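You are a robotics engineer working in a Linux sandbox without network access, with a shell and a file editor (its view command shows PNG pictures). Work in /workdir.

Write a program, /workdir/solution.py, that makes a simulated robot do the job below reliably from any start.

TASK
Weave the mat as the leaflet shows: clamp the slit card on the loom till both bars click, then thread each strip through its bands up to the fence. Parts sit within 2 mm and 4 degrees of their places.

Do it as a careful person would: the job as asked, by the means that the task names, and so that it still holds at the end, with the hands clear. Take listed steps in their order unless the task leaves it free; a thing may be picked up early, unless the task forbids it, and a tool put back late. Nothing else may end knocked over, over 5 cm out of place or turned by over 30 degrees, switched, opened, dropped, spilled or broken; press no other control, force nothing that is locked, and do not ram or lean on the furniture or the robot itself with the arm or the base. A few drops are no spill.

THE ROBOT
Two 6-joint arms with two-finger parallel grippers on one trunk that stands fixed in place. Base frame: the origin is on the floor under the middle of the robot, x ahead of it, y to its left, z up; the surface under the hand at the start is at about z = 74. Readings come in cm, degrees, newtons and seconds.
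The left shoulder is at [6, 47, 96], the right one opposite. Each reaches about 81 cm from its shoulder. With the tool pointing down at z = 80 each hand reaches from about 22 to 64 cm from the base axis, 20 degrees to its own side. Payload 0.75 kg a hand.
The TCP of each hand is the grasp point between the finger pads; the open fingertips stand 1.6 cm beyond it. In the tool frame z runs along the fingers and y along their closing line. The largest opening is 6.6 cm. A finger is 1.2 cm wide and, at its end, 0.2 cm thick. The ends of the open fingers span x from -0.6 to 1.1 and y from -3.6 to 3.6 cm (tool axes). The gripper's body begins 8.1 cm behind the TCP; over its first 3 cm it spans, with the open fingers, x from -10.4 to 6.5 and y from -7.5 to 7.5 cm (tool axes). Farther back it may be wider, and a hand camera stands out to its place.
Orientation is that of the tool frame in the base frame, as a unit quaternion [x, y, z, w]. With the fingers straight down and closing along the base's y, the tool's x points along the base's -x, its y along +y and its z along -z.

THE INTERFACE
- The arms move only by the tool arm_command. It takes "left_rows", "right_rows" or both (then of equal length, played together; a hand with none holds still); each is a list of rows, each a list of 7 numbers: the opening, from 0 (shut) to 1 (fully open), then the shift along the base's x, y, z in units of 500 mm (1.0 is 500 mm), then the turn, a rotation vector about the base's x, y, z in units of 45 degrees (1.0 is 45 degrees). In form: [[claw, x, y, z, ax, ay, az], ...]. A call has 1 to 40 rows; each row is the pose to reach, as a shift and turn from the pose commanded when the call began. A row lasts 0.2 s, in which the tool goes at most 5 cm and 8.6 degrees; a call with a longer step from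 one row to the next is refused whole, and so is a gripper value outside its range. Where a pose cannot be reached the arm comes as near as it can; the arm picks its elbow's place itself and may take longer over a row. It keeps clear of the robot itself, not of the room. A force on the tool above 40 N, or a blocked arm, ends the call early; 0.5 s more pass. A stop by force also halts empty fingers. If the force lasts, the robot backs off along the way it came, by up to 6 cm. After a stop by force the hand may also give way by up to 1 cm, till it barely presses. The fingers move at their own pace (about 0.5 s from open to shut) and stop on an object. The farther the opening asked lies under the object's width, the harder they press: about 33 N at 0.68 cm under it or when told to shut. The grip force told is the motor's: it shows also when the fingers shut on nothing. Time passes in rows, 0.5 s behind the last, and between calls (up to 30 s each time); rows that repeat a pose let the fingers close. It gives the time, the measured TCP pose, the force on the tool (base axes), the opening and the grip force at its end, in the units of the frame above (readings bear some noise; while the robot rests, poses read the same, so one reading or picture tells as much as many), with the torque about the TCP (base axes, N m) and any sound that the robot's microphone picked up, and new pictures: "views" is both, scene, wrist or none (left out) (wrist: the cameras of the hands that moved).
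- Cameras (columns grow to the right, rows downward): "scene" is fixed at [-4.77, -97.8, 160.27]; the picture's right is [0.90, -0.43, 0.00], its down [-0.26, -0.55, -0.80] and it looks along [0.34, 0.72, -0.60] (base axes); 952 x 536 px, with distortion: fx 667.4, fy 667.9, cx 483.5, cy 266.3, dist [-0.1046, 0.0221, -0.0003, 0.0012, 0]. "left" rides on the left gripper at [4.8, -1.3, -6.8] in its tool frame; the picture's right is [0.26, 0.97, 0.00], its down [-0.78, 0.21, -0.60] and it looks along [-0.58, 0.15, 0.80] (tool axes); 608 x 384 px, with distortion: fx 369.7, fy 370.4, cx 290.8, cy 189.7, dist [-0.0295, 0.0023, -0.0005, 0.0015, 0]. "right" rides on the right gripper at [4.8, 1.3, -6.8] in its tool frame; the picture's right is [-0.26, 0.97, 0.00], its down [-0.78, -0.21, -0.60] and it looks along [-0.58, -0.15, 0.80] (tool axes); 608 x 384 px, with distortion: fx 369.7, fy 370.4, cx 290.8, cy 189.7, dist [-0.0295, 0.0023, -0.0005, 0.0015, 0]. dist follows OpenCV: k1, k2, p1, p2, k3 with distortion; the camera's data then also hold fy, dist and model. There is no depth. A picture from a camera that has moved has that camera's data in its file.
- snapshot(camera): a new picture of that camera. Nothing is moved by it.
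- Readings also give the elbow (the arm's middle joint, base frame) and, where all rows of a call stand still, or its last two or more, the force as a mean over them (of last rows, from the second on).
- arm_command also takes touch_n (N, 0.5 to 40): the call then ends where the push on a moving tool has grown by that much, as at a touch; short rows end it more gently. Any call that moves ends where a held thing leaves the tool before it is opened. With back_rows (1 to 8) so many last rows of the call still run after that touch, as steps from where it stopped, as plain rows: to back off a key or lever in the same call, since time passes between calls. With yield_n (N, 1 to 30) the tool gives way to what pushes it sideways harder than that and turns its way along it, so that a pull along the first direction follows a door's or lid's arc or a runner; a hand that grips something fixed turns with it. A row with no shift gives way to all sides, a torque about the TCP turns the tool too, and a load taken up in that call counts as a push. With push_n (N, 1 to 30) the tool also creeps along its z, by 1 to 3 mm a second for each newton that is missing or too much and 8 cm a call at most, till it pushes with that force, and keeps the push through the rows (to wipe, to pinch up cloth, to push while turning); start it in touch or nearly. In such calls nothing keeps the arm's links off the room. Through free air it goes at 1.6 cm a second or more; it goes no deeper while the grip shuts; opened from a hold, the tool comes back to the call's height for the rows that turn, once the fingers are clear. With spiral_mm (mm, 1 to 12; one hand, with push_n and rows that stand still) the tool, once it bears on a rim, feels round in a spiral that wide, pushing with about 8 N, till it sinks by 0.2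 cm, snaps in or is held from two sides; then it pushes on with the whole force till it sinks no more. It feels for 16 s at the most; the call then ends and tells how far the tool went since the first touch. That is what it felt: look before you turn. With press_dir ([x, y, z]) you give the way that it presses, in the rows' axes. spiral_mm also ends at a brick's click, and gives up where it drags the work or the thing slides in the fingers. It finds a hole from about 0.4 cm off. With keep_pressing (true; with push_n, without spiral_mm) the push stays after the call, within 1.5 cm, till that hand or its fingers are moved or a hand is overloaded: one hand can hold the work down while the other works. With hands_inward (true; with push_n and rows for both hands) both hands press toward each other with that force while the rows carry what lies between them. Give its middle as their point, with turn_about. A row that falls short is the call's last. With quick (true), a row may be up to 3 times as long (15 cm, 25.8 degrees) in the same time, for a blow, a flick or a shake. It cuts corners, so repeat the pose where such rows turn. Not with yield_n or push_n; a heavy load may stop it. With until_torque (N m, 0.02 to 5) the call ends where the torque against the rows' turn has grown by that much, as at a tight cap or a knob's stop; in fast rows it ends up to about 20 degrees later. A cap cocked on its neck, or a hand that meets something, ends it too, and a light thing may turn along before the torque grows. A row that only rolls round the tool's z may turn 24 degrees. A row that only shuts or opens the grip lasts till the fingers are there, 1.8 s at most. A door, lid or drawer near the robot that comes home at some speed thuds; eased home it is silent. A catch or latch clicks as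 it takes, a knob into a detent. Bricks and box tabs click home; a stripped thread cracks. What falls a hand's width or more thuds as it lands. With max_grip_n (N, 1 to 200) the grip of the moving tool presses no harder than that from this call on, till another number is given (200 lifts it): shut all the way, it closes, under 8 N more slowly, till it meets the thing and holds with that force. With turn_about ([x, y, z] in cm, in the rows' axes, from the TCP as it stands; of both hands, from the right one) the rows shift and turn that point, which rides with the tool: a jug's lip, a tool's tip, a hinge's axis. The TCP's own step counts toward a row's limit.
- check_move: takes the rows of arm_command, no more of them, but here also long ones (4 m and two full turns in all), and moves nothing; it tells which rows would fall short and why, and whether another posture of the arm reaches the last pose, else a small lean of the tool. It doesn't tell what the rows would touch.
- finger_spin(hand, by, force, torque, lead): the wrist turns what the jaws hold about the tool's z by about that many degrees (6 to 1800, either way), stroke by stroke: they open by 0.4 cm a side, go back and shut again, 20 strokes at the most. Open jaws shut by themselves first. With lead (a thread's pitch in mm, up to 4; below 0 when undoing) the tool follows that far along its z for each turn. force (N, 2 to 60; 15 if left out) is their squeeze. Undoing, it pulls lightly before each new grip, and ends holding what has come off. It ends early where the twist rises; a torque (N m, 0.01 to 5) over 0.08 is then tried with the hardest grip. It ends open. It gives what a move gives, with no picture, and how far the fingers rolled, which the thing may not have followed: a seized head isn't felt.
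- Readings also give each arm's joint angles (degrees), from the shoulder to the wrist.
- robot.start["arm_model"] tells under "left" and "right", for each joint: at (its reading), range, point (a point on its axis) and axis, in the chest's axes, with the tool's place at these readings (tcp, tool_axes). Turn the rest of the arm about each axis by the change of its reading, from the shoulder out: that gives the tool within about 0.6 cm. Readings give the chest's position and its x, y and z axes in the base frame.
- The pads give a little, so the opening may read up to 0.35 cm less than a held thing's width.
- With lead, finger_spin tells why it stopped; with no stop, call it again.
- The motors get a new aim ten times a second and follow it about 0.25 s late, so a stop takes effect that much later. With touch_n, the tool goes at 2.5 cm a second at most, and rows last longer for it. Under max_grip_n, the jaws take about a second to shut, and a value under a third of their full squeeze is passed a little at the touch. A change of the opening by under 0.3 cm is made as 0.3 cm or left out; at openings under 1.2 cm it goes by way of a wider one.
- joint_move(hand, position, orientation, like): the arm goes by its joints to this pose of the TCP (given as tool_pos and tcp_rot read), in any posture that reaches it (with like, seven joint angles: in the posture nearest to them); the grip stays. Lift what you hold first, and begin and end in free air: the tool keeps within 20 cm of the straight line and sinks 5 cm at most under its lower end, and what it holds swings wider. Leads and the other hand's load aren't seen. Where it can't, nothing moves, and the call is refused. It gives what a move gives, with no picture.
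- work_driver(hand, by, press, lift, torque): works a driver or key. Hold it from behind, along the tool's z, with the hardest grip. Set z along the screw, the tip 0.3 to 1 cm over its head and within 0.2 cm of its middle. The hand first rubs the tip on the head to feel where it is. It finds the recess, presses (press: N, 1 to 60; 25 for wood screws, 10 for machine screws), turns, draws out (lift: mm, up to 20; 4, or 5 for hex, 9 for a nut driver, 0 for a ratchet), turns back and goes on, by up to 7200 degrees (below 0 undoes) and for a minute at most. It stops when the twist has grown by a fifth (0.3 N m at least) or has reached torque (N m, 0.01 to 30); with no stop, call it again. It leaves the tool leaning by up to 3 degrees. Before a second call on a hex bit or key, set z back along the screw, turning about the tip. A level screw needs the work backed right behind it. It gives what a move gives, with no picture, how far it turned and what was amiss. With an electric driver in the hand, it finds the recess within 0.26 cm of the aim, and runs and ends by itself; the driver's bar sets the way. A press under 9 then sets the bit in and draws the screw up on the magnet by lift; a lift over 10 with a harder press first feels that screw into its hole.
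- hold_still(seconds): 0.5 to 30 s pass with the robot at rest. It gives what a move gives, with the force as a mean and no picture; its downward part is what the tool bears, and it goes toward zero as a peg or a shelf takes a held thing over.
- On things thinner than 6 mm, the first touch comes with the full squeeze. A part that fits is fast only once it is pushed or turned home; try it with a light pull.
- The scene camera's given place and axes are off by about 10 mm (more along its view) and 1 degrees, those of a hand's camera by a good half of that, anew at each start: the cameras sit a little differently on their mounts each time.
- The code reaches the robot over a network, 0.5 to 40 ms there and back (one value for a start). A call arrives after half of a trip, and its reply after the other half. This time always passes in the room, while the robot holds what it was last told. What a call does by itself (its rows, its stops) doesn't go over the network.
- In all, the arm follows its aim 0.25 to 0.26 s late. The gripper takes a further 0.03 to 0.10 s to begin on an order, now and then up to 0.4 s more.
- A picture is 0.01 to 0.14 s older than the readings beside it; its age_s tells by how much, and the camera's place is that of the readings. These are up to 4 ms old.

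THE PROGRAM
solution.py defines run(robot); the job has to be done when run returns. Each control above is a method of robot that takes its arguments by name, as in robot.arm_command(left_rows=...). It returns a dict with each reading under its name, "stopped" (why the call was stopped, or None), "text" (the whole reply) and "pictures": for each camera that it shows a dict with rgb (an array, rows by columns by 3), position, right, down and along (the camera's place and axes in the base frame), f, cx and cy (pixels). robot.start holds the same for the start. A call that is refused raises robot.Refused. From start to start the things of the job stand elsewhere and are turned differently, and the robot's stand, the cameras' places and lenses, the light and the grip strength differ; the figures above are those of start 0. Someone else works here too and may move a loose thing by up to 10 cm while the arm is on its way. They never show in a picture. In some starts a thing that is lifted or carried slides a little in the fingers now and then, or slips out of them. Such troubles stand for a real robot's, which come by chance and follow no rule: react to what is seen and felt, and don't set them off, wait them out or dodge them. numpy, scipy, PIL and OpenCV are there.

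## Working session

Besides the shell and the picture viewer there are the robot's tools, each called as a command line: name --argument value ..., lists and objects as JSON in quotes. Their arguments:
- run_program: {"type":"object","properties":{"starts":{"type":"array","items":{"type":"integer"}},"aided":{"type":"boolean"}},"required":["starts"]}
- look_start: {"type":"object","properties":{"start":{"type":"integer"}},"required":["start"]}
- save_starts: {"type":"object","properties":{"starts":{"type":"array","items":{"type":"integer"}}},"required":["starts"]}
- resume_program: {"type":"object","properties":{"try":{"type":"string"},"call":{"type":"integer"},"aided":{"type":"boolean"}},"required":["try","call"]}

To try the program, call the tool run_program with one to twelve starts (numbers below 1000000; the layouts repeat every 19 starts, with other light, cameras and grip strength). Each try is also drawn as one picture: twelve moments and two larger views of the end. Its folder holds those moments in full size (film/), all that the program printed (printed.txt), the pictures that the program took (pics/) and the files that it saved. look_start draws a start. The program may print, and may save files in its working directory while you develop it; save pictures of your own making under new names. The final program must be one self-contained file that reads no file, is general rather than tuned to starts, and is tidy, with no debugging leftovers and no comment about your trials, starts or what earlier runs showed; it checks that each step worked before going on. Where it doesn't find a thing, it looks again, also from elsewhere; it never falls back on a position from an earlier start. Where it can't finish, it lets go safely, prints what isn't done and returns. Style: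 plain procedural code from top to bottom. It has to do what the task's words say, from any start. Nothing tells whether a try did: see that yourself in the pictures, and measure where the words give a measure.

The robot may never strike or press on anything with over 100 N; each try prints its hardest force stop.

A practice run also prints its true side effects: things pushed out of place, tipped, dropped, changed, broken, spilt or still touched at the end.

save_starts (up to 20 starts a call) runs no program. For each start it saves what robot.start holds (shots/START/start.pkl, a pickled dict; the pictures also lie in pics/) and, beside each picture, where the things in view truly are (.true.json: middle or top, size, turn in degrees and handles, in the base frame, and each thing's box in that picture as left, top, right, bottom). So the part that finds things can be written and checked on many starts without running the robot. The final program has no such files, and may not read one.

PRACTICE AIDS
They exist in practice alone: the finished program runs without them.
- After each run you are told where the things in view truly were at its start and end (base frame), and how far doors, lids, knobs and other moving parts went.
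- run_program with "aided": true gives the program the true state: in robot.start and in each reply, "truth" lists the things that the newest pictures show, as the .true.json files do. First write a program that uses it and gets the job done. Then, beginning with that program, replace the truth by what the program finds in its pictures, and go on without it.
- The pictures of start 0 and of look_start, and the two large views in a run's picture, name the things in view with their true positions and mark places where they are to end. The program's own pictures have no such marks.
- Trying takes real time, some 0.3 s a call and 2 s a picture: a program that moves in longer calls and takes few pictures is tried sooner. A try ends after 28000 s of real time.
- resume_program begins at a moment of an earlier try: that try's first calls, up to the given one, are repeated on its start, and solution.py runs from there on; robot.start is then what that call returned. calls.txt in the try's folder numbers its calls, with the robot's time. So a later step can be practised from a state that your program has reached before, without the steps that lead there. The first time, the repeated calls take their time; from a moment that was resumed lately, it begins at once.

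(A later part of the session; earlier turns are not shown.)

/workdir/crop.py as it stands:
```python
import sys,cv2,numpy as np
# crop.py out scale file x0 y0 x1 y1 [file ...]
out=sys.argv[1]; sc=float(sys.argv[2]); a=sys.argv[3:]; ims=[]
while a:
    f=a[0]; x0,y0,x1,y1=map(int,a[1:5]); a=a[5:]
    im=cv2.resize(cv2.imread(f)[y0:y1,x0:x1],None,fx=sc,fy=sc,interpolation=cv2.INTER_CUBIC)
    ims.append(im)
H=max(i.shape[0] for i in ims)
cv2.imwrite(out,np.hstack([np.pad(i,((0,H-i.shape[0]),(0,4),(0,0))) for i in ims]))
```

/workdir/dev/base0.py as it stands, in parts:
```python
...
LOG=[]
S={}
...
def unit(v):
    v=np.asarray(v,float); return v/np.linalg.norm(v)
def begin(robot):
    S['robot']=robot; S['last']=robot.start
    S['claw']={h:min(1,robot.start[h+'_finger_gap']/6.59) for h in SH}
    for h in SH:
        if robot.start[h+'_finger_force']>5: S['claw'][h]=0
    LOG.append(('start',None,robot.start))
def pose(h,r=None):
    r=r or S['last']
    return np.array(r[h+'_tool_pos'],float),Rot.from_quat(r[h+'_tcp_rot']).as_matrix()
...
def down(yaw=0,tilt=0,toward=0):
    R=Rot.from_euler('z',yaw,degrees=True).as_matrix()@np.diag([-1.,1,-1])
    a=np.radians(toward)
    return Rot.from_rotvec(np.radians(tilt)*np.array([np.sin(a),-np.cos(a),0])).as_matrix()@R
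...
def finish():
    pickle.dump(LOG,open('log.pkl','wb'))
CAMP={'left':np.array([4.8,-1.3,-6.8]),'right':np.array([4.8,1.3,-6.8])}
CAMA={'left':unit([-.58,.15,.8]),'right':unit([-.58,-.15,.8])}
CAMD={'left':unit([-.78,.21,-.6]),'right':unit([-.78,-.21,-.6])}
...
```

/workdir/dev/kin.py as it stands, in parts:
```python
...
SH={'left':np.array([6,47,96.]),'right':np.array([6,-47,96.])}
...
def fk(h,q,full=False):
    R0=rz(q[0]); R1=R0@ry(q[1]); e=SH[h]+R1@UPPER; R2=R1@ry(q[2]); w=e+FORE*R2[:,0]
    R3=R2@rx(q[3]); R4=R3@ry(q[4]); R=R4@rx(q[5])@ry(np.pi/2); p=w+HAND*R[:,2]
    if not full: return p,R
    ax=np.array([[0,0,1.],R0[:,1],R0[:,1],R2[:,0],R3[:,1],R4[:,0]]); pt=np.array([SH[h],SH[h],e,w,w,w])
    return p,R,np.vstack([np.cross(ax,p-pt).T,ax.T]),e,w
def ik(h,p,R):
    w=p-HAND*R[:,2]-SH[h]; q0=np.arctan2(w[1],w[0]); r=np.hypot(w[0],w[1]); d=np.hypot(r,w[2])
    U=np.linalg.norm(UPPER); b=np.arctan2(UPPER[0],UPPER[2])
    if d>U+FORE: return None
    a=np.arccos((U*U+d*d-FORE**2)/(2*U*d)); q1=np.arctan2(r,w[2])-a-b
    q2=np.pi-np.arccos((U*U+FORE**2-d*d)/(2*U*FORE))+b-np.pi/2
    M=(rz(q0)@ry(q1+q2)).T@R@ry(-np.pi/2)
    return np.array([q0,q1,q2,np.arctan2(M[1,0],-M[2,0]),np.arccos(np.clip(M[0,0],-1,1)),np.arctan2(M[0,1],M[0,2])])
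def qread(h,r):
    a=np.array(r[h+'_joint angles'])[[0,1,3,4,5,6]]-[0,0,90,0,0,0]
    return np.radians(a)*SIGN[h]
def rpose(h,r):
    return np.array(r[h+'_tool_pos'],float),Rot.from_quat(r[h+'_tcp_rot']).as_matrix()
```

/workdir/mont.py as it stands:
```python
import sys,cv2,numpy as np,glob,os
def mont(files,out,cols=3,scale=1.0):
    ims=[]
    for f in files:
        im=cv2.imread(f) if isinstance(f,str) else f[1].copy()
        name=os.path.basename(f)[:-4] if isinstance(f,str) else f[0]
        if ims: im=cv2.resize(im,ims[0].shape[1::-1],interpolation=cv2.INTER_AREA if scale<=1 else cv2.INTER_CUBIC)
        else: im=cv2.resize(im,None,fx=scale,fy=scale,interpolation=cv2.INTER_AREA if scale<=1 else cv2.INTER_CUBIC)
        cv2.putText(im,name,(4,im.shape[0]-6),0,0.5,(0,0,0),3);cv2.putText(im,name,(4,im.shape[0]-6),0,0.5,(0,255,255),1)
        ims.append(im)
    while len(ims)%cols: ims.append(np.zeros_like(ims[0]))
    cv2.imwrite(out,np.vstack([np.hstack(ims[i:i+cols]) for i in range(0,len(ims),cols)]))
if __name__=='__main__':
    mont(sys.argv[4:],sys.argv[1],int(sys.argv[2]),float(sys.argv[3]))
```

```bash
cd /workdir; python3 -c "import matplotlib; print(matplotlib.__version__)"; cat > t1.py <<'E'
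import pickle,sys; sys.path.insert(0,'dev')
from kin import *
np.set_printoptions(precision=2,suppress=True,linewidth=200)
L=pickle.load(open(sys.argv[1]+'/log.pkl','rb'))
pq=None
for tag,kw,r in L[1:]:
    h=kw['h']
    if h!=sys.argv[2]: continue
    p,R=rpose(h,r); q=qread(h,r); J=fk(h,q,True)[2].copy(); J[:3]/=100
    tau=J.T@np.r_[r[h+'_contact_force'],r[h+'_wrist_torque']]
    if pq is None: pq=kw['q']
    print(tag,r['time'],np.degrees(kw['q']-pq),'lag',np.degrees(kw['q']-q),'tau',tau); pq=kw['q']
E
python3 t1.py runs/003_start7 right
```

```text
go 82.6 [0. 0. 0. 0. 0. 0.] lag [ 0.03  0.58 -0.44  0.37  0.36 -0.17] tau [-0.24 -0.95 -0.73 -0.1  -0.05 -0.02]
hold 86.1 [0. 0. 0. 0. 0. 0.] lag [ 0.03  0.48 -0.44  0.37  0.36 -0.17] tau [-0.3  -0.98 -0.87 -0.14 -0.17 -0.02]
sweep 87.3 [0.2 0.2 0.2 0.5 0.5 0.5] lag [ 0.13  0.58 -0.34  0.57  0.26  0.03] tau [-0.64 -1.26 -1.11 -0.41 -0.28 -0.08]
sweep 88.4 [0.2 0.2 0.2 0.5 0.5 0.5] lag [ 0.13  0.78 -0.54  0.67  0.46  0.03] tau [-0.41 -1.09 -0.79 -0.29 -0.15 -0.1 ]
sweep 89.6 [0.2 0.2 0.2 0.5 0.5 0.5] lag [ 0.13  0.78 -0.44  0.67  0.66  0.13] tau [-0.22 -1.16 -1.09 -0.27 -0.34 -0.12]
sweep 90.7 [0.2 0.2 0.2 0.5 0.5 0.5] lag [ 0.13  0.78 -0.54  0.47  0.56  0.03] tau [-0.33 -0.91 -0.79 -0.28 -0.21 -0.11]
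sweep 91.9 [0.2 0.2 0.2 0.5 0.5 0.5] lag [ 0.03  0.88 -0.84  0.57  0.76  0.03] tau [ 0.16 -0.93 -0.69 -0.17 -0.1  -0.14]
sweep 93.0 [0.2 0.2 0.2 0.5 0.5 0.5] lag [ 0.03  0.88 -0.64  0.77  0.36  0.03] tau [-0.18 -0.67 -0.66 -0.23 -0.23 -0.09]
sweep 94.2 [0.2 0.2 0.2 0.5 0.5 0.5] lag [ 0.23  0.88 -0.64  0.37  0.46 -0.17] tau [ 0.22 -0.91 -0.66 -0.01 -0.11 -0.04]
sweep 95.3 [0.2 0.2 0.2 0.5 0.5 0.5] lag [ 0.23  0.98 -0.74  0.47  0.66 -0.07] tau [-0.46 -0.57 -0.45 -0.34 -0.08 -0.12]
sweep 96.5 [-0.2 -0.2 -0.2 -0.5 -0.5 -0.5] lag [-0.07  0.68 -0.94  0.27  0.26 -0.57] tau [-0.07 -0.19  1.04  0.1   0.87  0.08]
sweep 97.6 [-0.2 -0.2 -0.2 -0.5 -0.5 -0.5] lag [-0.27  0.48 -1.14  0.37  0.56 -0.67] tau [-0.17 -0.31 -0.13  0.04  0.11  0.1 ]
sweep 98.8 [-0.2 -0.2 -0.2 -0.5 -0.5 -0.5] lag [-0.47  0.28 -1.34  0.37  0.46 -0.67] tau [-0.06  0.66  0.74  0.11  0.3   0.09]
sweep 99.9 [-0.2 -0.2 -0.2 -0.5 -0.5 -0.5] lag [-0.57  0.08 -1.44  0.47  0.46 -0.87] tau [0.42 0.73 0.76 0.34 0.27 0.1 ]
sweep 101.1 [-0.2 -0.2 -0.2 -0.5 -0.5 -0.5] lag [-0.57 -0.12 -1.54  0.27  0.66 -0.77] tau [0.19 1.14 0.65 0.21 0.04 0.06]
sweep 102.2 [-0.2 -0.2 -0.2 -0.5 -0.5 -0.5] lag [-0.57 -0.32 -1.24  0.17  0.66 -0.87] tau [ 0.24  0.56 -0.69  0.21 -0.64  0.08]
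sweep 103.4 [-0.2 -0.2 -0.2 -0.5 -0.5 -0.5] lag [-0.67 -0.42 -1.24  0.37  0.16 -0.87] tau [-0.02  1.08  0.83  0.2   0.13  0.12]
sweep 104.5 [-0.2 -0.2 -0.2 -0.5 -0.5 -0.5] lag [-0.47 -0.42 -1.34  0.17  0.66 -0.67] tau [-0.07  1.14 -0.12  0.1  -0.5   0.09]
sweep 105.7 [-0.2 -0.2 -0.2 -0.5 -0.5 -0.5] lag [-0.47 -0.52 -1.34  0.47  0.56 -0.77] tau [0.43 1.32 0.94 0.18 0.11 0.01]
sweep 106.8 [-0.2 -0.2 -0.2 -0.5 -0.5 -0.5] lag [-0.37 -0.62 -1.34  0.17  0.36 -0.77] tau [0.44 1.17 0.93 0.33 0.15 0.11]
sweep 108.0 [-0.2 -0.2 -0.2 -0.5 -0.5 -0.5] lag [-0.27 -0.62 -1.44  0.27  0.56 -0.27] tau [-0.16  1.44  0.89  0.07  0.03  0.09]
sweep 109.2 [-0.2 -0.2 -0.2 -0.5 -0.5 -0.5] lag [-0.47 -0.52 -1.54  0.47  0.76 -0.77] tau [-0.14  1.15 -0.05  0.04 -0.41  0.05]
sweep 110.3 [-0.2 -0.2 -0.2 -0.5 -0.5 -0.5] lag [-0.37 -0.62 -1.44 -0.03  0.46 -0.57] tau [0.09 1.71 0.95 0.2  0.02 0.08]
sweep 111.5 [-0.2 -0.2 -0.2 -0.5 -0.5 -0.5] lag [-0.47 -0.62 -1.64  0.17  0.66 -0.57] tau [-0.23  1.26  0.59  0.11  0.02  0.09]
sweep 112.6 [0.2 0.2 0.2 0.5 0.5 0.5] lag [-0.27 -0.32 -1.34  0.27  0.76 -0.07] tau [ 0.08  0.84  0.07 -0.08 -0.27 -0.12]
sweep 113.7 [0.2 0.2 0.2 0.5 0.5 0.5] lag [-0.07 -0.12 -1.14  0.37  0.46 -0.27] tau [-0.24  0.82  0.86 -0.11  0.29 -0.03]
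sweep 114.9 [0.2 0.2 0.2 0.5 0.5 0.5] lag [ 0.03  0.08 -0.94  0.47  0.86 -0.27] tau [-0.11  0.15 -0.69 -0.08 -0.55  0.01]
sweep 116.0 [0.2 0.2 0.2 0.5 0.5 0.5] lag [ 0.13  0.28 -0.74  0.37  0.36  0.03] tau [-0.36 -0.75 -0.88 -0.29 -0.36 -0.09]
sweep 117.2 [0.2 0.2 0.2 0.5 0.5 0.5] lag [ 0.23  0.48 -0.94  0.27  0.86  0.23] tau [-0.03 -0.7  -0.99 -0.18 -0.4  -0.1 ]
sweep 118.3 [0.2 0.2 0.2 0.5 0.5 0.5] lag [ 0.13  0.68 -0.74  0.37  0.26  0.23] tau [-0.48 -0.74  0.19 -0.29  0.37 -0.11]
sweep 119.5 [0.2 0.2 0.2 0.5 0.5 0.5] lag [ 0.23  0.78 -0.74  0.47  0.66  0.33] tau [-0.38 -0.56 -0.72 -0.25 -0.28 -0.05]
sweep 120.6 [0.2 0.2 0.2 0.5 0.5 0.5] lag [ 0.13  0.98 -0.84  0.47  0.76 -0.07] tau [-0.49 -0.79 -0.51 -0.37 -0.03 -0.12]
sweep 121.8 [0.2 0.2 0.2 0.5 0.5 0.5] lag [ 0.03  0.68 -0.74  0.47  0.26 -0.17] tau [-0.2  -0.27  0.77 -0.17  0.63 -0.1 ]
sweep 123.0 [0.2 0.2 0.2 0.5 0.5 0.5] lag [ 0.03  0.88 -1.04  0.57  0.66 -0.17] tau [-0.42 -0.68  0.23 -0.26  0.39 -0.09]
hold 128.5 [0. 0. 0. 0. 0. 0.] lag [ 0.03  0.78 -1.04  0.57  0.56 -0.17] tau [-0.19 -0.54  0.35 -0.1   0.44 -0.06]
rand 129.2 [-0.12 -0.63  0.37 -0.3  -0.66  0.78] lag [-0.09  0.16 -0.67  0.37  0.4   0.11] tau [-0.34 -0.37 -1.21 -0.19 -0.64 -0.03]
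rand 130.4 [-0.29  0.83  0.21 -0.71 -2.92 -1.96] lag [-0.38  0.69 -0.66  0.26  0.39 -0.36] tau [ 0.27 -0.52  0.03  0.19  0.17  0.05]
rand 131.1 [ 0.65 -0.03 -0.17  2.46 -1.92 -0.88] lag [ 0.07  0.66 -0.93  0.62  0.16 -0.73] tau [-0.11  0.31  0.63  0.01  0.4   0.07]
rand 132.3 [-0.28  0.35 -0.4  -0.92 -2.41  1.09] lag [-0.21  0.81 -1.33  0.6   0.66 -0.44] tau [-0.53 -0.28  0.97 -0.14  0.84 -0.03]
rand 133.0 [ 0.48 -0.29  0.1  -1.94 -0.71  2.07] lag [ 0.07  0.53 -1.13  0.37  0.45 -0.37] tau [-0.78  0.08  0.51 -0.21  0.41 -0.03]
rand 134.2 [ 0.08  1.39 -0.47  0.87 -0.29  0.85] lag [-0.04  0.71 -1.31  0.84  0.35 -0.62] tau [ 0.05  0.65  2.18  0.05  1.21 -0.03]
rand 134.9 [-0.   -0.34 -0.52  4.6  -0.12 -3.02] lag [-0.05  0.38 -1.53  0.73  0.34 -0.65] tau [0.28 0.66 1.37 0.09 0.77 0.03]
rand 136.1 [-0.39  0.41 -0.3   2.04  1.5  -0.23] lag [-0.44  0.78 -1.53  0.68  0.74 -0.78] tau [0.16 0.27 1.06 0.06 0.68 0.04]
rand 136.8 [-0.28 -0.6  -0.42 -2.21  1.81  2.39] lag [-0.42  0.18 -1.75  0.37  0.85 -0.39] tau [ 0.09  1.09  1.24  0.05  0.4  -0.03]
rand 138.0 [-0.75 -0.71 -1.06 -1.45 -4.66 -1.71] lag [-0.37 -0.53 -1.71  0.42  0.39 -0.61] tau [0.39 1.76 1.05 0.26 0.13 0.11]
rand 138.7 [ 0.78 -0.21  0.51 -0.73  2.64  0.3 ] lag [ 0.   -0.74 -1.2   0.39  0.83 -0.41] tau [ 0.06  0.89 -0.21 -0.   -0.5  -0.03]
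rand 139.9 [-0.23  1.53 -0.19 -1.83  0.3  -0.06] lag [-0.23  0.79 -1.39  0.55  0.73 -0.47] tau [-0.01 -0.26  0.79  0.04  0.66 -0.03]
rand 140.6 [ 0.64 -0.55  0.48  1.28 -1.    0.24] lag [ 0.31  0.24 -0.91  0.43  0.73 -0.22] tau [ 0.08 -0.81 -1.25 -0.06 -0.56 -0.03]
rand 141.8 [-0.5   1.41 -0.42 -0.68 -1.6  -0.52] lag [-0.18  0.55 -1.33  0.45  0.43 -0.74] tau [-0.31  0.48  2.04  0.02  1.29  0.06]
rand 142.5 [-0.    0.46 -0.37 -0.28 -2.12 -1.24] lag [-0.19  0.51 -1.4   0.48  0.41 -0.78] tau [-0.35 -0.36  1.45  0.09  1.15  0.12]
rand 143.7 [ 1.65  0.62 -0.47 -2.01 -1.46 -0.03] lag [ 0.17  0.73 -1.46  0.27  0.74 -0.41] tau [0.11 0.18 1.42 0.21 0.93 0.08]
rand 144.4 [ 0.02 -0.45 -0.77  2.13  0.68 -0.56] lag [ 0.09  0.29 -1.84  1.    0.92 -0.87] tau [-0.31  0.94  1.8  -0.01  0.87  0.05]
rand 145.6 [-0.13 -0.32 -1.76  0.17 -1.61 -1.5 ] lag [-0.05 -0.03 -1.5   0.58  0.22 -0.88] tau [-0.03  1.09  1.26  0.08  0.59  0.03]
rand 146.3 [-0.38  0.44 -0.7  -2.15  0.96  1.13] lag [-0.43  0.41 -1.7   0.62  0.68 -0.55] tau [ 0.06 -0.    1.15  0.04  0.73 -0.05]
rand 147.5 [-0.58  0.34 -0.17  0.45 -1.89  1.25] lag [-0.21  0.65 -1.48  0.48  0.38 -0.1 ] tau [-0.09  0.04  1.64 -0.06  1.14 -0.06]
rand 148.4 [ 0.72  0.38  0.34 -5.66  0.39 -0.04] lag [ 0.42  0.73 -1.04  0.02  0.88 -0.24] tau [-0.55 -0.68 -0.03 -0.06  0.21  0.05]
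rand 149.6 [-0.09 -0.38  0.03  0.62 -0.4  -0.69] lag [ 0.23  0.25 -1.01  0.24  0.38 -0.43] tau [-0.08 -0.65 -0.21  0.    0.11  0.07]
rand 150.4 [ 0.74 -0.66  0.62  0.27 -1.21 -0.43] lag [ 0.17 -0.41 -0.69  0.5   0.37 -0.77] tau [-0.13 -0.21 -1.95 -0.08 -1.15  0.09]
rand 151.6 [-0.55  0.41  0.21 -0.84 -1.65  0.45] lag [-0.29 -0.01 -0.88  0.47  0.62 -0.31] tau [ 0.36 -0.64 -1.67  0.02 -0.88  0.03]
rand 152.3 [ 0.57 -0.07  0.25 -0.56  0.1  -0.44] lag [ 0.29 -0.08 -0.93  0.5   0.72 -0.65] tau [ 0.11 -0.28 -1.08  0.09 -0.69  0.1 ]
rand 153.5 [ 0.18 -0.91  0.39 -0.34  0.54 -0.51] lag [ 0.17 -0.68 -1.04  0.36  1.06 -0.46] tau [ 0.6   0.17 -2.13  0.03 -1.51  0.06]
rand 154.2 [ 0.19 -0.64  0.71 -2.56 -1.56  0.35] lag [ 0.26 -0.92 -0.73  0.    0.5  -0.21] tau [ 0.65  0.39 -2.01  0.05 -1.41  0.01]
rand 155.4 [ 0.88  0.17 -0.15 -2.14 -0.29 -0.03] lag [ 0.33 -0.66 -0.98 -0.04  0.71 -0.24] tau [ 0.39  0.33 -0.88  0.11 -0.74  0.11]
rand 156.1 [ 1.01  0.37 -0.92  3.04 -0.59 -1.32] lag [ 0.35 -0.28 -1.5   0.5   0.32 -0.46] tau [0.27 1.52 1.61 0.21 0.55 0.04]
rand 157.3 [ 0.88 -0.03 -0.22  0.33  1.27  1.49] lag [ 0.13 -0.31 -1.72  0.53  1.09  0.23] tau [-0.05  0.76  0.13 -0.1  -0.16 -0.08]Traceback (most recent call last):
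  File "<string>", line 1, in <module>
    import matplotlib; print(matplotlib.__version__)
    ^^^^^^^^^^^^^^^^^
ModuleNotFoundError: No module named 'matplotlib'
```

```bash
cd /workdir; cat > t1.py <<'E'
import pickle,sys; sys.path.insert(0,'dev')
from kin import *
np.set_printoptions(precision=2,suppress=True,linewidth=200,floatmode='fixed',sign=' ')
L=pickle.load(open(sys.argv[1]+'/log.pkl','rb'))
pq=None
for tag,kw,r in L[1:]:
    h=kw['h']
    if h!=sys.argv[2] or tag=='rand': continue
    p,R=rpose(h,r); q=ik(h,p,R)
    if pq is None: pq=kw['q']; pm=q; pp=p
    print(tag[0],'dq',np.degrees(q-pm),'lag',np.degrees(kw['q']-q),'dp mm',10*(p-pp),'cmd',(10*(fk(h,kw['q'])[0]-fk(h,pq)[0])).round(1)); pq=kw['q']; pm=q; pp=p
E
python3 t1.py runs/003_start2 left
```

```text
g dq [ 0.00  0.00  0.00  0.00  0.00  0.00] lag [ 0.02  0.12 -0.12  0.59 -0.21 -0.52] dp mm [ 0.00  0.00  0.00] cmd [ 0.00  0.00  0.00]
h dq [ 0.02 -0.07  0.12  0.00 -0.05  0.02] lag [-0.01  0.19 -0.24  0.59 -0.16 -0.54] dp mm [-0.30  0.40 -0.10] cmd [ 0.00 -0.00  0.00]
s dq [ 0.24  0.01  0.14 -0.01  0.28  0.83] lag [-0.05  0.38 -0.18  1.10  0.06 -0.86] dp mm [-0.50  2.50 -0.90] cmd [-0.70  4.20 -2.50]
s dq [ 0.14 -0.02  0.40  0.80  0.57  0.10] lag [ 0.01  0.60 -0.38  0.80 -0.01 -0.46] dp mm [-1.40  5.20 -1.90] cmd [-0.70  4.20 -2.40]
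s dq [ 0.29  0.02  0.01  0.26  0.85  0.78] lag [-0.08  0.78 -0.19  1.04 -0.36 -0.75] dp mm [-0.80  4.20 -0.40] cmd [-0.80  4.20 -2.40]
s dq [ 0.05 -0.02  0.06  0.79  0.32  0.25] lag [ 0.07  1.00 -0.06  0.74 -0.17 -0.50] dp mm [ 0.50  3.00  0.00] cmd [-0.80  4.20 -2.30]
s dq [ 0.24 -0.03  0.08  0.34  0.58  0.68] lag [ 0.03  1.23  0.07  0.90 -0.25 -0.68] dp mm [-0.40  3.70 -0.20] cmd [-0.80  4.20 -2.20]
s dq [ 0.23  0.11  0.28  0.49  0.30  0.56] lag [ 0.00  1.31 -0.01  0.91 -0.05 -0.74] dp mm [-0.50  4.10 -2.00] cmd [-0.80  4.20 -2.20]
s dq [ 0.08  0.28  0.02  0.48  0.82  0.47] lag [ 0.12  1.24  0.17  0.92 -0.37 -0.71] dp mm [-1.30  3.60 -1.90] cmd [-0.90  4.20 -2.10]
s dq [ 0.21  0.05  0.33  0.60  0.25 -0.09] lag [ 0.11  1.38  0.04  0.82 -0.12 -0.12] dp mm [-0.50  4.30 -1.70] cmd [-0.90  4.20 -2.00]
s dq [ 0.05  0.14 -0.02 -0.36 -0.07  0.09] lag [-0.14  1.04 -0.14  0.68 -0.55 -0.71] dp mm [-0.30 -0.70 -1.00] cmd [ 0.90 -4.20  2.00]
s dq [ 0.05 -0.01  0.02 -0.56 -0.51  0.16] lag [-0.38  0.85 -0.36  0.74 -0.55 -1.37] dp mm [ 0.40 -2.10 -0.20] cmd [ 0.90 -4.20  2.10]
s dq [ 0.01 -0.02  0.01 -0.60 -0.77 -0.33] lag [-0.59  0.68 -0.56  0.83 -0.28 -1.55] dp mm [ 1.00 -3.00  0.00] cmd [ 0.80 -4.20  2.20]
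s dq [-0.19 -0.05  0.02 -0.03 -0.35 -1.35] lag [-0.60  0.52 -0.78  0.36 -0.43 -0.70] dp mm [ 0.20 -1.90  0.30] cmd [ 0.80 -4.20  2.20]
s dq [-0.23 -0.06 -0.14 -0.70 -0.65 -0.14] lag [-0.57  0.39 -0.84  0.56 -0.28 -1.06] dp mm [ 0.40 -4.90  1.00] cmd [ 0.80 -4.20  2.30]
s dq [-0.03 -0.03 -0.38 -0.75 -0.05 -0.22] lag [-0.74  0.21 -0.66  0.81 -0.72 -1.34] dp mm [ 0.50 -3.30  1.80] cmd [ 0.80 -4.20  2.40]
s dq [-0.55 -0.24 -0.13 -0.18 -0.57 -1.16] lag [-0.39  0.25 -0.73  0.49 -0.65 -0.68] dp mm [ 0.00 -5.40  2.40] cmd [ 0.70 -4.20  2.40]
s dq [-0.03 -0.10 -0.19 -0.80 -0.65 -0.23] lag [-0.56  0.15 -0.74  0.79 -0.50 -0.95] dp mm [ 1.20 -4.10  1.70] cmd [ 0.70 -4.20  2.50]
s dq [-0.22 -0.14 -0.04 -0.19 -0.67 -0.27] lag [-0.53  0.09 -0.90  0.48 -0.33 -1.18] dp mm [ 0.90 -3.40  1.40] cmd [ 0.70 -4.20  2.60]
s dq [-0.16 -0.40 -0.19 -0.69 -0.60 -0.62] lag [-0.57  0.28 -0.91  0.67 -0.23 -1.06] dp mm [ 0.90 -4.60  3.90] cmd [ 0.70 -4.10  2.60]
s dq [-0.48 -0.13 -0.04  0.03 -0.73 -1.21] lag [-0.30  0.22 -1.06  0.13 -0.00 -0.35] dp mm [ 0.40 -4.50  1.60] cmd [ 0.60 -4.10  2.70]
s dq [-0.05 -0.05 -0.35 -0.75 -0.25 -0.01] lag [-0.45  0.06 -0.91  0.39 -0.25 -0.84] dp mm [ 0.80 -3.70  2.20] cmd [ 0.60 -4.10  2.70]
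s dq [ 0.02 -0.08 -0.12 -0.73 -0.44 -0.20] lag [-0.67 -0.06 -0.98  0.61 -0.31 -1.14] dp mm [ 0.60 -2.90  1.40] cmd [ 0.60 -4.10  2.80]
s dq [-0.29 -0.18 -0.40 -0.49 -0.40 -0.73] lag [-0.58 -0.07 -0.79  0.60 -0.41 -0.91] dp mm [ 0.90 -5.00  3.70] cmd [ 0.50 -4.10  2.90]
s dq [-0.01 -0.09  0.05  0.49  0.24 -0.02] lag [-0.37  0.22 -0.64  0.61 -0.15 -0.39] dp mm [ 0.00  1.70  0.30] cmd [-0.50  4.10 -2.90]
s dq [ 0.07  0.06 -0.11  0.33  0.47  0.73] lag [-0.24  0.36 -0.32  0.77 -0.12 -0.62] dp mm [ 0.10  1.80 -0.10] cmd [-0.60  4.10 -2.80]
s dq [ 0.32  0.00  0.03  0.02  0.49  0.90] lag [-0.36  0.56 -0.15  1.25 -0.11 -1.02] dp mm [-0.10  3.10 -0.50] cmd [-0.60  4.10 -2.70]
s dq [-0.04 -0.06  0.08  1.00  0.52  0.06] lag [-0.13  0.82 -0.03  0.75 -0.13 -0.59] dp mm [-0.10  3.40 -0.10] cmd [-0.60  4.10 -2.70]
s dq [ 0.16  0.11  0.20  0.43  0.59  0.54] lag [-0.09  0.91 -0.03  0.82 -0.22 -0.63] dp mm [-1.10  3.90 -2.10] cmd [-0.70  4.10 -2.60]
s dq [ 0.09 -0.07  0.40  0.46  0.57  0.45] lag [ 0.02  1.17 -0.22  0.86 -0.29 -0.58] dp mm [-2.10  4.10 -1.80] cmd [-0.70  4.20 -2.60]
s dq [ 0.29  0.22  0.06  0.38  0.26  0.79] lag [-0.07  1.15 -0.08  0.97 -0.05 -0.87] dp mm [ 0.70  3.40 -1.90] cmd [-0.70  4.20 -2.50]
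s dq [ 0.11 -0.09  0.52  0.77  0.35  0.30] lag [ 0.03  1.44 -0.40  0.71  0.10 -0.67] dp mm [-1.50  4.80 -2.00] cmd [-0.70  4.20 -2.40]
s dq [ 0.13  0.07  0.31  0.40  0.46  0.17] lag [ 0.10  1.57 -0.51  0.81  0.14 -0.34] dp mm [-1.50  3.70 -2.10] cmd [-0.80  4.20 -2.40]
s dq [ 0.31  0.15  0.05  0.28  0.68  0.67] lag [-0.01  1.62 -0.36  1.03 -0.04 -0.51] dp mm [-0.50  4.20 -1.40] cmd [-0.80  4.20 -2.30]
h dq [ 0.01  0.08  0.06  0.14  0.09 -0.06] lag [-0.02  1.55 -0.42  0.89 -0.13 -0.44] dp mm [-0.30  0.80 -0.80] cmd [ 0.00  0.00  0.00]
```

```bash
cd /workdir; cat > m1.py <<'E'
import pickle,cv2,numpy as np
from mont import mont
ims=[]
for s in range(20):
    st=pickle.load(open(f'shots/{s}/start.pkl','rb'))
    for c in ('right','left'): ims.append((f'{s}{c[0]}',st['pictures'][c]['rgb'][:,:,::-1]))
mont(ims,'my/a.png',6,0.5)
E
python3 m1.py
```

```text
(no output)
```

View /workdir/my/a.png

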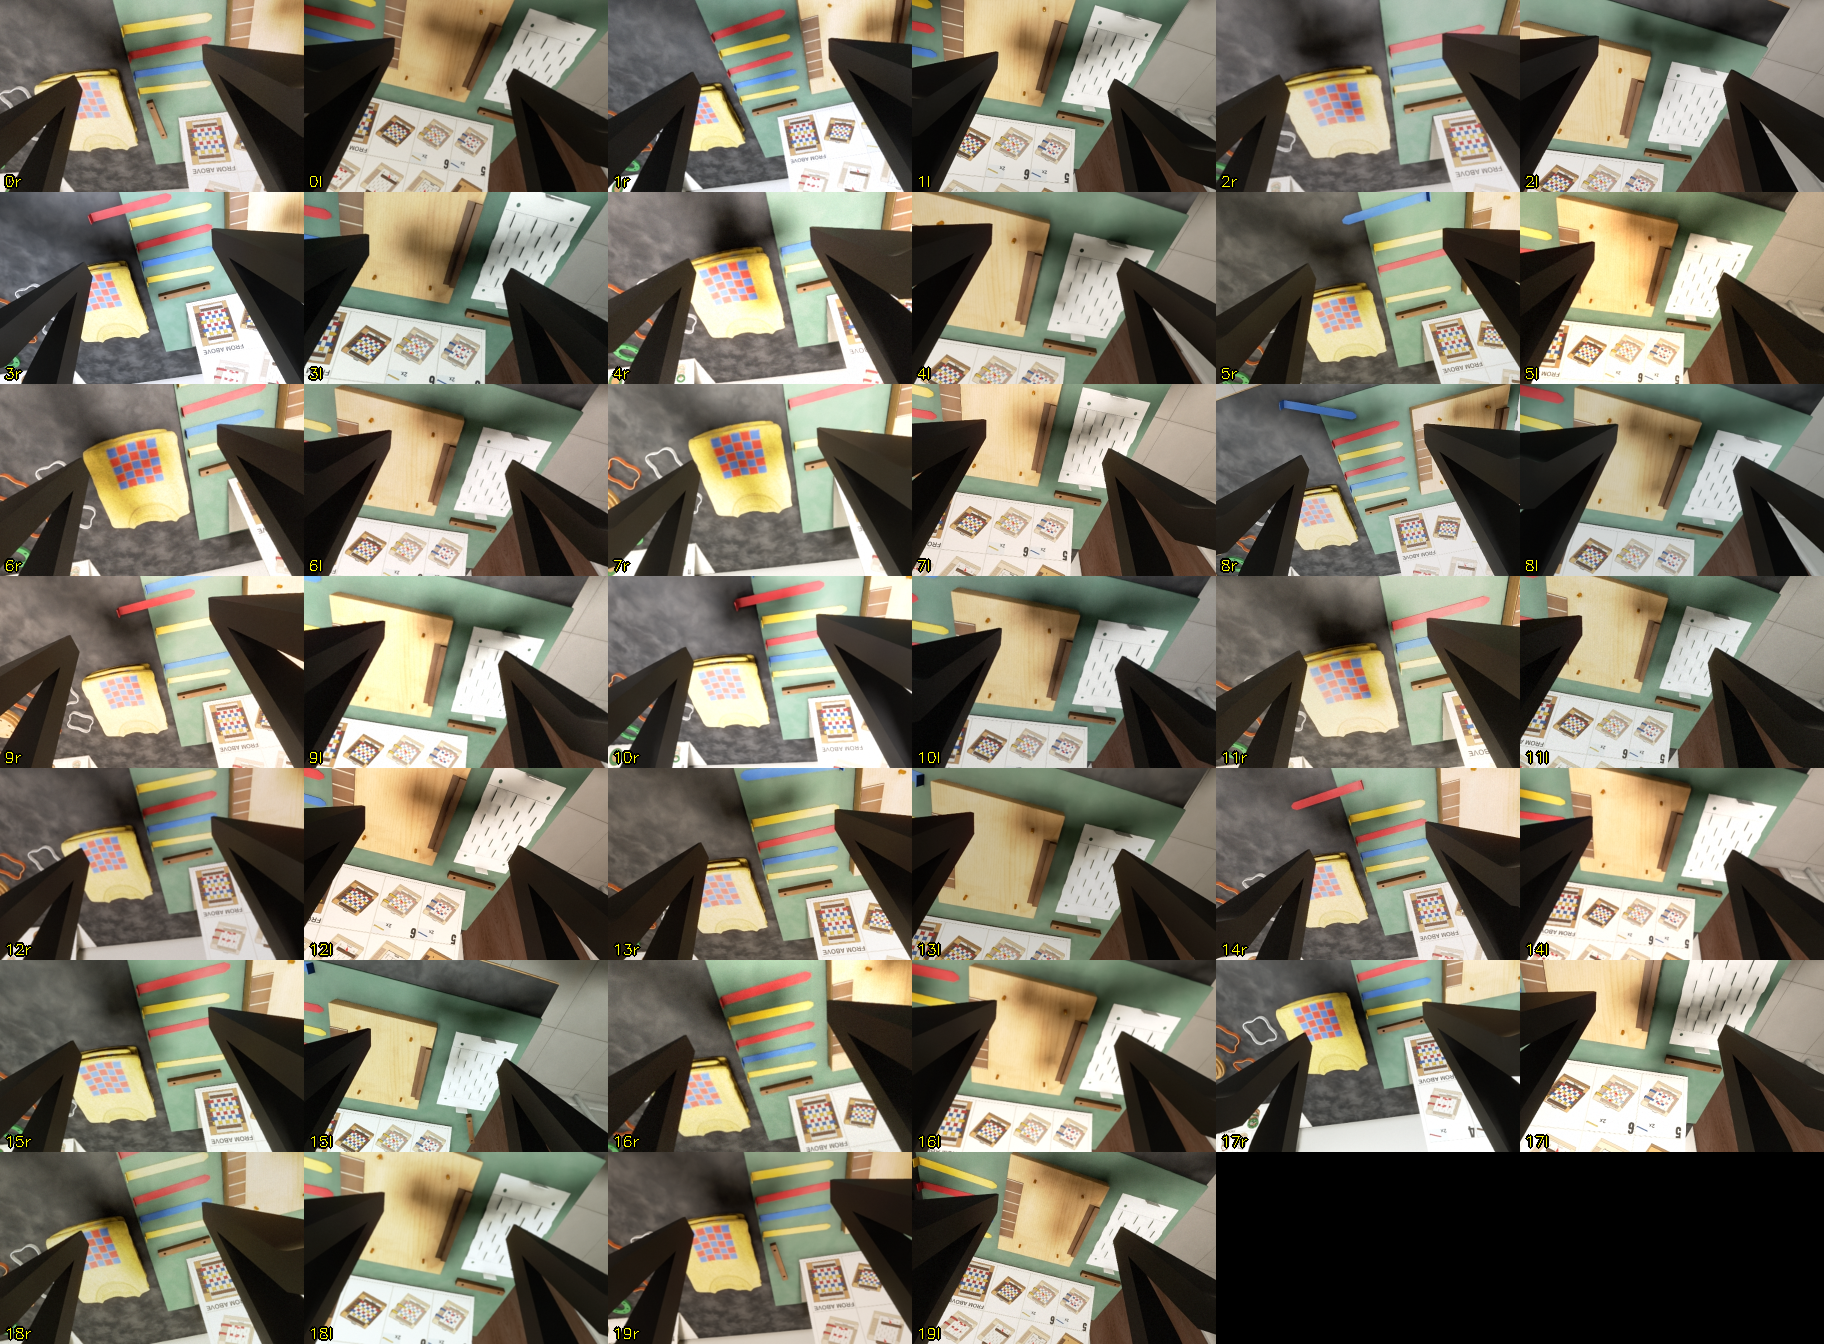

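```bash
cd /workdir; cat > dev/qm.py <<'E'
CMD={}
LO=np.radians([-170,-100,-70,-170,8,-170]); HI=np.radians([170,67,85,170,120,170])
def qmove(h,qs,tag,hold=0,**kw):
    p0,R0=CMD[h]; rows=[]
    for q in qs:
        p,R=fk(h,q); rows.append([S['claw'][h]]+list((p-p0)/50)+list(np.degrees(Rot.from_matrix(R@R0.T).as_rotvec())/45))
    rows+=[rows[-1]]*hold
    CMD[h]=(p,R)
    r=S['robot'].arm_command(**{h+'_rows':rows},**kw); S['last']=r; LOG.append((tag,dict(h=h,q=np.array(qs[-1]),qs=np.array(qs),claw=S['claw'][h]),r))
    if r['stopped']: print(tag,r['stopped'])
    for l in r['text'].split('\n'):
        if 'reach' in l or 'sound' in l or 'heard' in l: print(tag,l)
    return r
def qgo(h,q,tag,**kw):
    q0=ik(h,*CMD[h])
    for n in range(1,81):
        qs=[q0+(q-q0)*k/n for k in range(n+1)]; P=[fk(h,x) for x in qs]
        if all(np.linalg.norm(a[0]-b[0])<3.5 and Rot.from_matrix(a[1]@b[1].T).magnitude()<np.radians(7.5) for a,b in zip(P,P[1:])): break
    qs=qs[1:]
    while len(qs)>20:
        qmove(h,qs[:18],'via'); qs=qs[18:]
    return qmove(h,qs,tag,**kw)
def sync(h,p,R):
    r=S['robot'].joint_move(hand=h,position=list(map(float,p)),orientation=list(Rot.from_matrix(R).as_quat())); S['last']=r
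    CMD[h]=(np.array(p,float),R); LOG.append(('sync',dict(h=h,q=ik(h,*CMD[h])),r))
E
cat > dev/e3.py <<'E'
def run(robot):
    begin(robot)
    loom=np.array([t['centre'] for t in robot.start['truth'] if t['name']=='weaving loom'][0])+[0,.5,1]
    rng=np.random.default_rng(int(loom[0]*7+loom[1]*3))
    try:
        sync('right',[32,-36,100],down()); sync('left',[32,36,100],down())
        for h in SH:
            home=ik(h,*CMD[h]); qs=[]
            while len(qs)<22:
                d=loom-SH[h]; az=np.degrees(np.arctan2(d[1],d[0]))
                R=down(az+rng.uniform(-150,150),rng.uniform(0,50),az+rng.uniform(-70,70))
                v=R@unit(CAMA[h]-.15*CAMD[h])
                if v[2]>-.6: continue
                p=loom+rng.normal(size=3)*[2,2,0]-R@CAMP[h]-rng.uniform(17,28)*v
                q=ik(h,p,R)
                if q is None or (q<LO).any() or (q>HI).any() or p[2]<83.5: continue
                B=np.array([[x,y,z] for x in(-12,7) for y in(-8,8) for z in(-7,-14)])@R.T+p
                if B[:,2].min()<84 or B[:,0].max()>loom[0]+20: continue
                qs.append(q)
            qs.sort(key=lambda q:q[5]+rng.normal()*.7)
            for i,q in enumerate(qs):
                qgo(h,q,'look',views='wrist',hold=1)
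                if i in (5,15):
                    for k in range(2):
                        qgo(h,q+np.radians([2,-2,-2,4,4,4])*(1-2*k)*.7,'away'); qgo(h,q,'again',views='wrist',hold=1)
                if i==11:
                    for c in (.8,.6,.4,.2,0,1):
                        S['claw'][h]=c; qmove(h,[q],'finger',hold=2,views='wrist')
            qgo(h,home,'home')
    finally:
        finish()
E
cat dev/base0.py dev/kin.py dev/qm.py dev/e3.py > solution.py
```

```text
(no output)
```

run_program --starts '[17,8]' --aided true

```text
start 17: the program ran to its end; ended at 153 s after 80 calls; force stops 0; side effects: none; picture: runs/004_start17/film.png
truly, at the start (base frame, cm): slit card middle [40.5, 14.6, 75.9], turned -88.0 degrees; red card strip middle [41.4, -27.6, 75.9], turned -88.0 degrees; blue card strip middle [27.0, -27.6, 75.9], turned -90.0 degrees; yellow card strip middle [51.0, -27.6, 75.9], turned -92.0 degrees; red card strip middle [31.8, -27.6, 75.9], turned -88.0 degrees; blue card strip middle [46.2, -27.6, 75.9], turned -90.0 degrees; yellow card strip middle [36.6, -27.6, 75.9], turned -92.0 degrees; clamp bar middle [56.0, 14.6, 75.6], turned -93.0 degrees; clamp bar middle [56.0, -27.4, 75.6], turned -87.0 degrees; weaving loom middle [40.5, -6.9, 76.9], turned -90.0 degrees; weaving board middle [51.5, -6.4, 74.4], turned -90.0 degrees; mat leaflet middle [69.9, -6.4, 88.2], turned -90.0 degrees; yellow painting t-shirt middle [53.2, -47.5, 79.2], its own corners (two of the hem, then the upper outer ends) [[64.2, -45.0, 79.5], [63.9, -52.5, 78.9], [56.0, -54.2, 79.1], [56.2, -41.2, 79.2]], the middle of its top edge [64.3, -47.3, 79.1], 28% lying open; folded yellow t-shirt middle [54.0, -48.4, 77.1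], turned -89.0 degrees; folded yellow t-shirt middle [55.0, -48.0, 75.0], turned -91.0 degrees
truly, at the end (base frame, cm): slit card middle [40.5, 14.6, 75.9], turned -88.0 degrees; red card strip middle [41.4, -27.6, 75.9], turned -88.0 degrees; blue card strip middle [27.0, -27.6, 75.9], turned -90.0 degrees; yellow card strip middle [51.0, -27.6, 75.9], turned -92.0 degrees; red card strip middle [31.8, -27.6, 75.9], turned -88.0 degrees; blue card strip middle [46.2, -27.6, 75.9], turned -90.0 degrees; yellow card strip middle [36.6, -27.6, 75.9], turned -92.0 degrees; clamp bar middle [56.0, 14.6, 75.6], turned -93.0 degrees; clamp bar middle [56.0, -27.4, 75.6], turned -87.0 degrees; yellow painting t-shirt middle [53.2, -47.5, 79.2], its own corners (two of the hem, then the upper outer ends) [[64.2, -45.0, 79.5], [63.9, -52.5, 78.9], [56.0, -54.2, 79.1], [56.2, -41.2, 79.2]], the middle of its top edge [64.3, -47.3, 79.1], 28% lying open; folded yellow t-shirt middle [54.0, -48.4, 77.1], turned -89.0 degrees; folded yellow t-shirt middle [55.0, -48.0, 75.0], turned -91.0 degrees; weaving loom middle [40.5, -6.9, 76.9], turned -90.0 degrees; white wavy ring middle [49.0, -66.8, 74.5], turned -38.0 degrees; weaving board middle [51.5, -6.4, 74.4], turned -90.0 degrees

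start 8: the program ran to its end; ended at 153 s after 79 calls; force stops 0; side effects: none; picture: runs/004_start8/film.png
truly, at the start (base frame, cm): slit card middle [50.5, 24.6, 75.9], turned -88.0 degrees; red card strip middle [51.4, -17.6, 75.9], turned -88.0 degrees; blue card strip middle [33.8, -26.1, 75.9], turned -114.0 degrees; yellow card strip middle [61.0, -17.6, 75.9], turned -92.0 degrees; red card strip middle [41.8, -17.6, 75.9], turned -88.0 degrees; blue card strip middle [56.2, -17.6, 75.9], turned -90.0 degrees; yellow card strip middle [46.6, -17.6, 75.9], turned -92.0 degrees; clamp bar middle [66.0, 24.6, 75.6], turned -93.0 degrees; clamp bar middle [66.0, -17.4, 75.6], turned -87.0 degrees; weaving loom middle [50.5, 3.1, 76.9], turned -90.0 degrees; weaving board middle [61.5, 3.6, 74.4], turned -90.0 degrees
truly, at the end (base frame, cm): slit card middle [50.5, 24.6, 75.9], turned -88.0 degrees; red card strip middle [51.4, -17.6, 75.9], turned -88.0 degrees; blue card strip middle [33.8, -26.1, 75.9], turned -114.0 degrees; yellow card strip middle [61.0, -17.6, 75.9], turned -92.0 degrees; red card strip middle [41.8, -17.6, 75.9], turned -88.0 degrees; blue card strip middle [56.2, -17.6, 75.9], turned -90.0 degrees; yellow card strip middle [46.6, -17.6, 75.9], turned -92.0 degrees; clamp bar middle [66.0, 24.6, 75.6], turned -93.0 degrees; clamp bar middle [66.0, -17.4, 75.6], turned -87.0 degrees; yellow painting t-shirt middle [63.2, -37.5, 79.2], its own corners (two of the hem, then the upper outer ends) [[74.2, -35.0, 79.5], [73.9, -42.5, 78.9], [66.0, -44.2, 79.1], [66.2, -31.2, 79.2]], the middle of its top edge [74.3, -37.3, 79.1], 28% lying open; folded yellow t-shirt middle [64.0, -38.4, 77.1], turned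 -89.0 degrees; folded yellow t-shirt middle [65.0, -38.0, 75.0], turned -91.0 degrees; white wavy ring middle [59.0, -56.8, 74.5], turned -38.0 degrees; weaving loom middle [50.5, 3.1, 76.9], turned -90.0 degrees
```

```bash
cd /workdir; ls runs
```

```text
002_start7
003_start2
003_start7
004_start17
004_start8
```

```bash
cd /workdir
cat > m1.py <<'E'
import pickle,cv2,numpy as np
from mont import mont
L=pickle.load(open('runs/004_start8/log.pkl','rb'))
ims=[(f'{i}{kw["h"][0]}',r['pictures'][kw['h']]['rgb'][:,:,::-1]) for i,(t,kw,r) in enumerate(L) if i and r.get('pictures') and t!='again']
mont(ims,'my/a.png',7,0.4)
E
python3 m1.py
```

```text
(no output)
```

View /workdir/my/a.png

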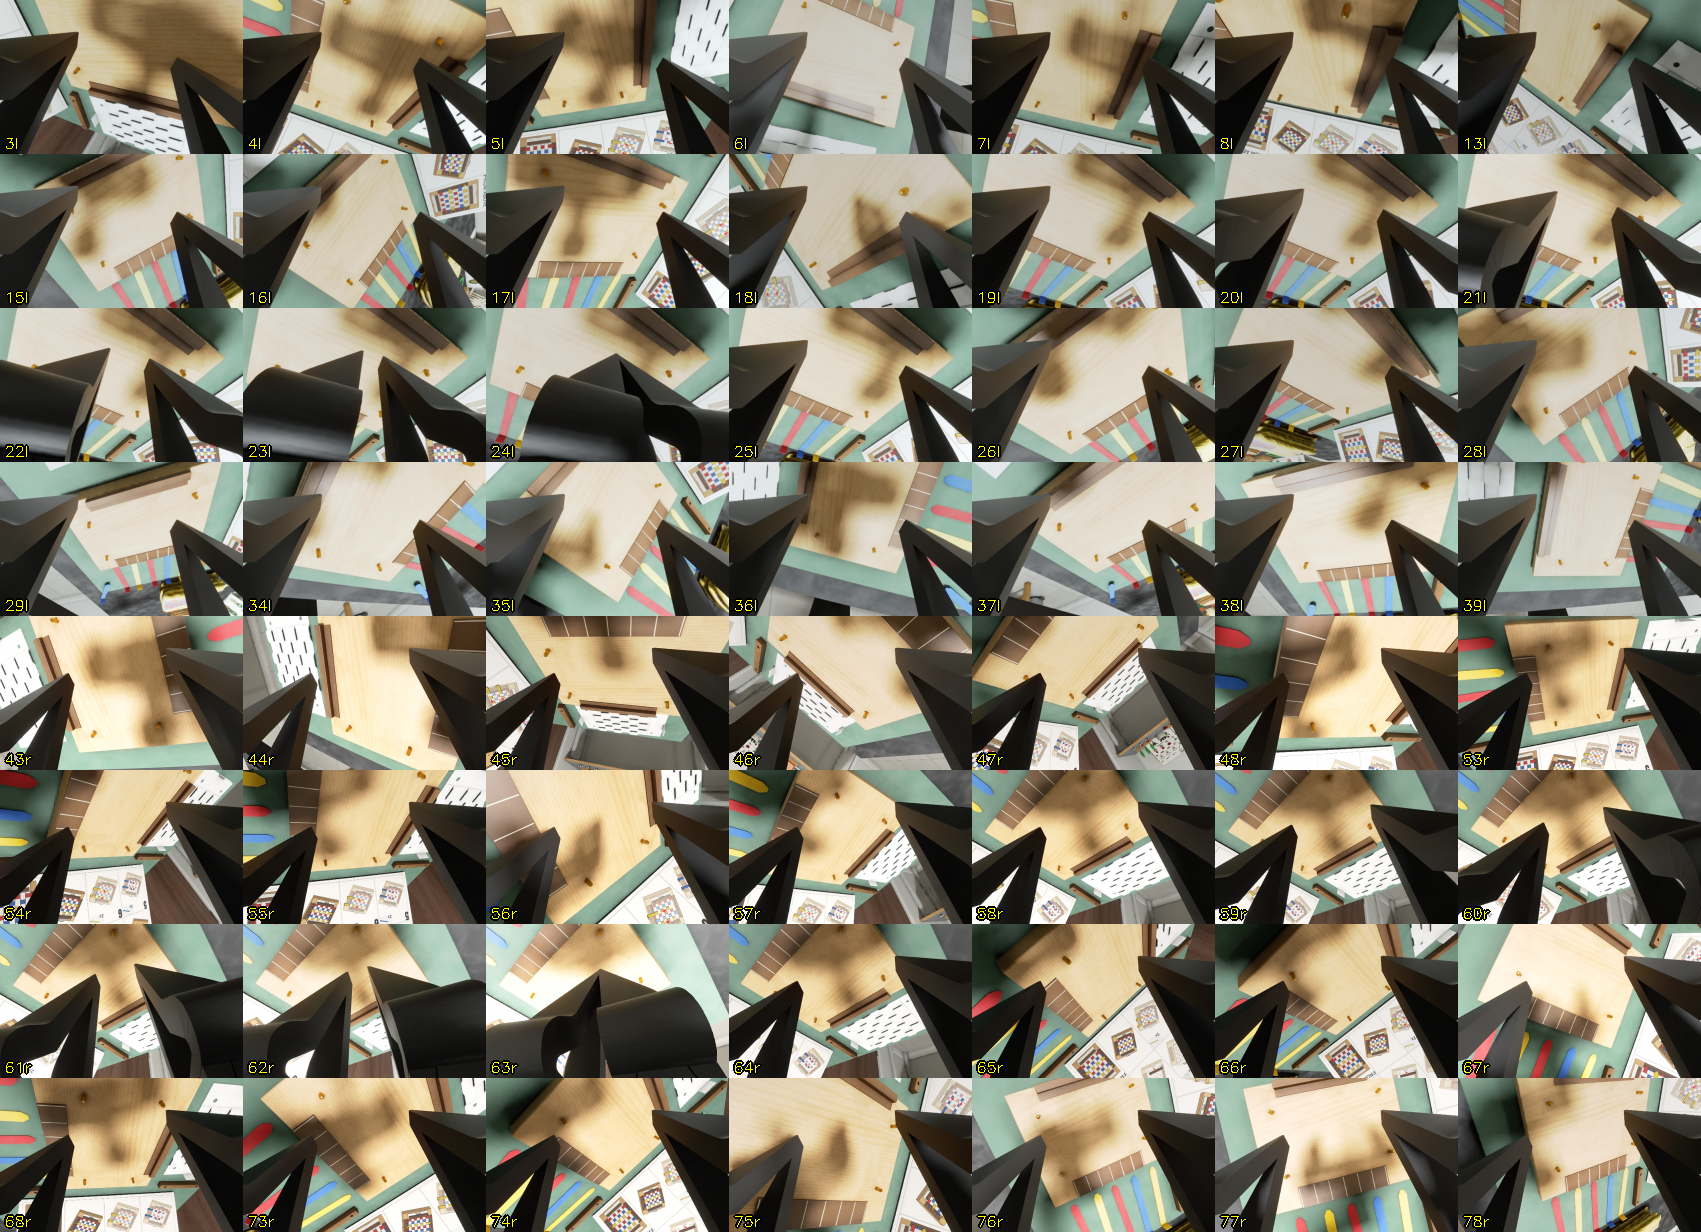

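```bash
cd /workdir; cat > m1.py <<'E'
import pickle,cv2,numpy as np
from mont import mont
L=pickle.load(open('runs/004_start17/log.pkl','rb'))
ims=[(f'{i}{kw["h"][0]} {r[kw["h"]+"_finger_gap"]}',(255*(r['pictures'][kw['h']]['rgb'][:,:,::-1]/255)**.5).astype(np.uint8)) for i,(t,kw,r) in enumerate(L) if t=='finger']
mont(ims,'my/a.png',3,1)
E
python3 m1.py
```

```text
(no output)
```

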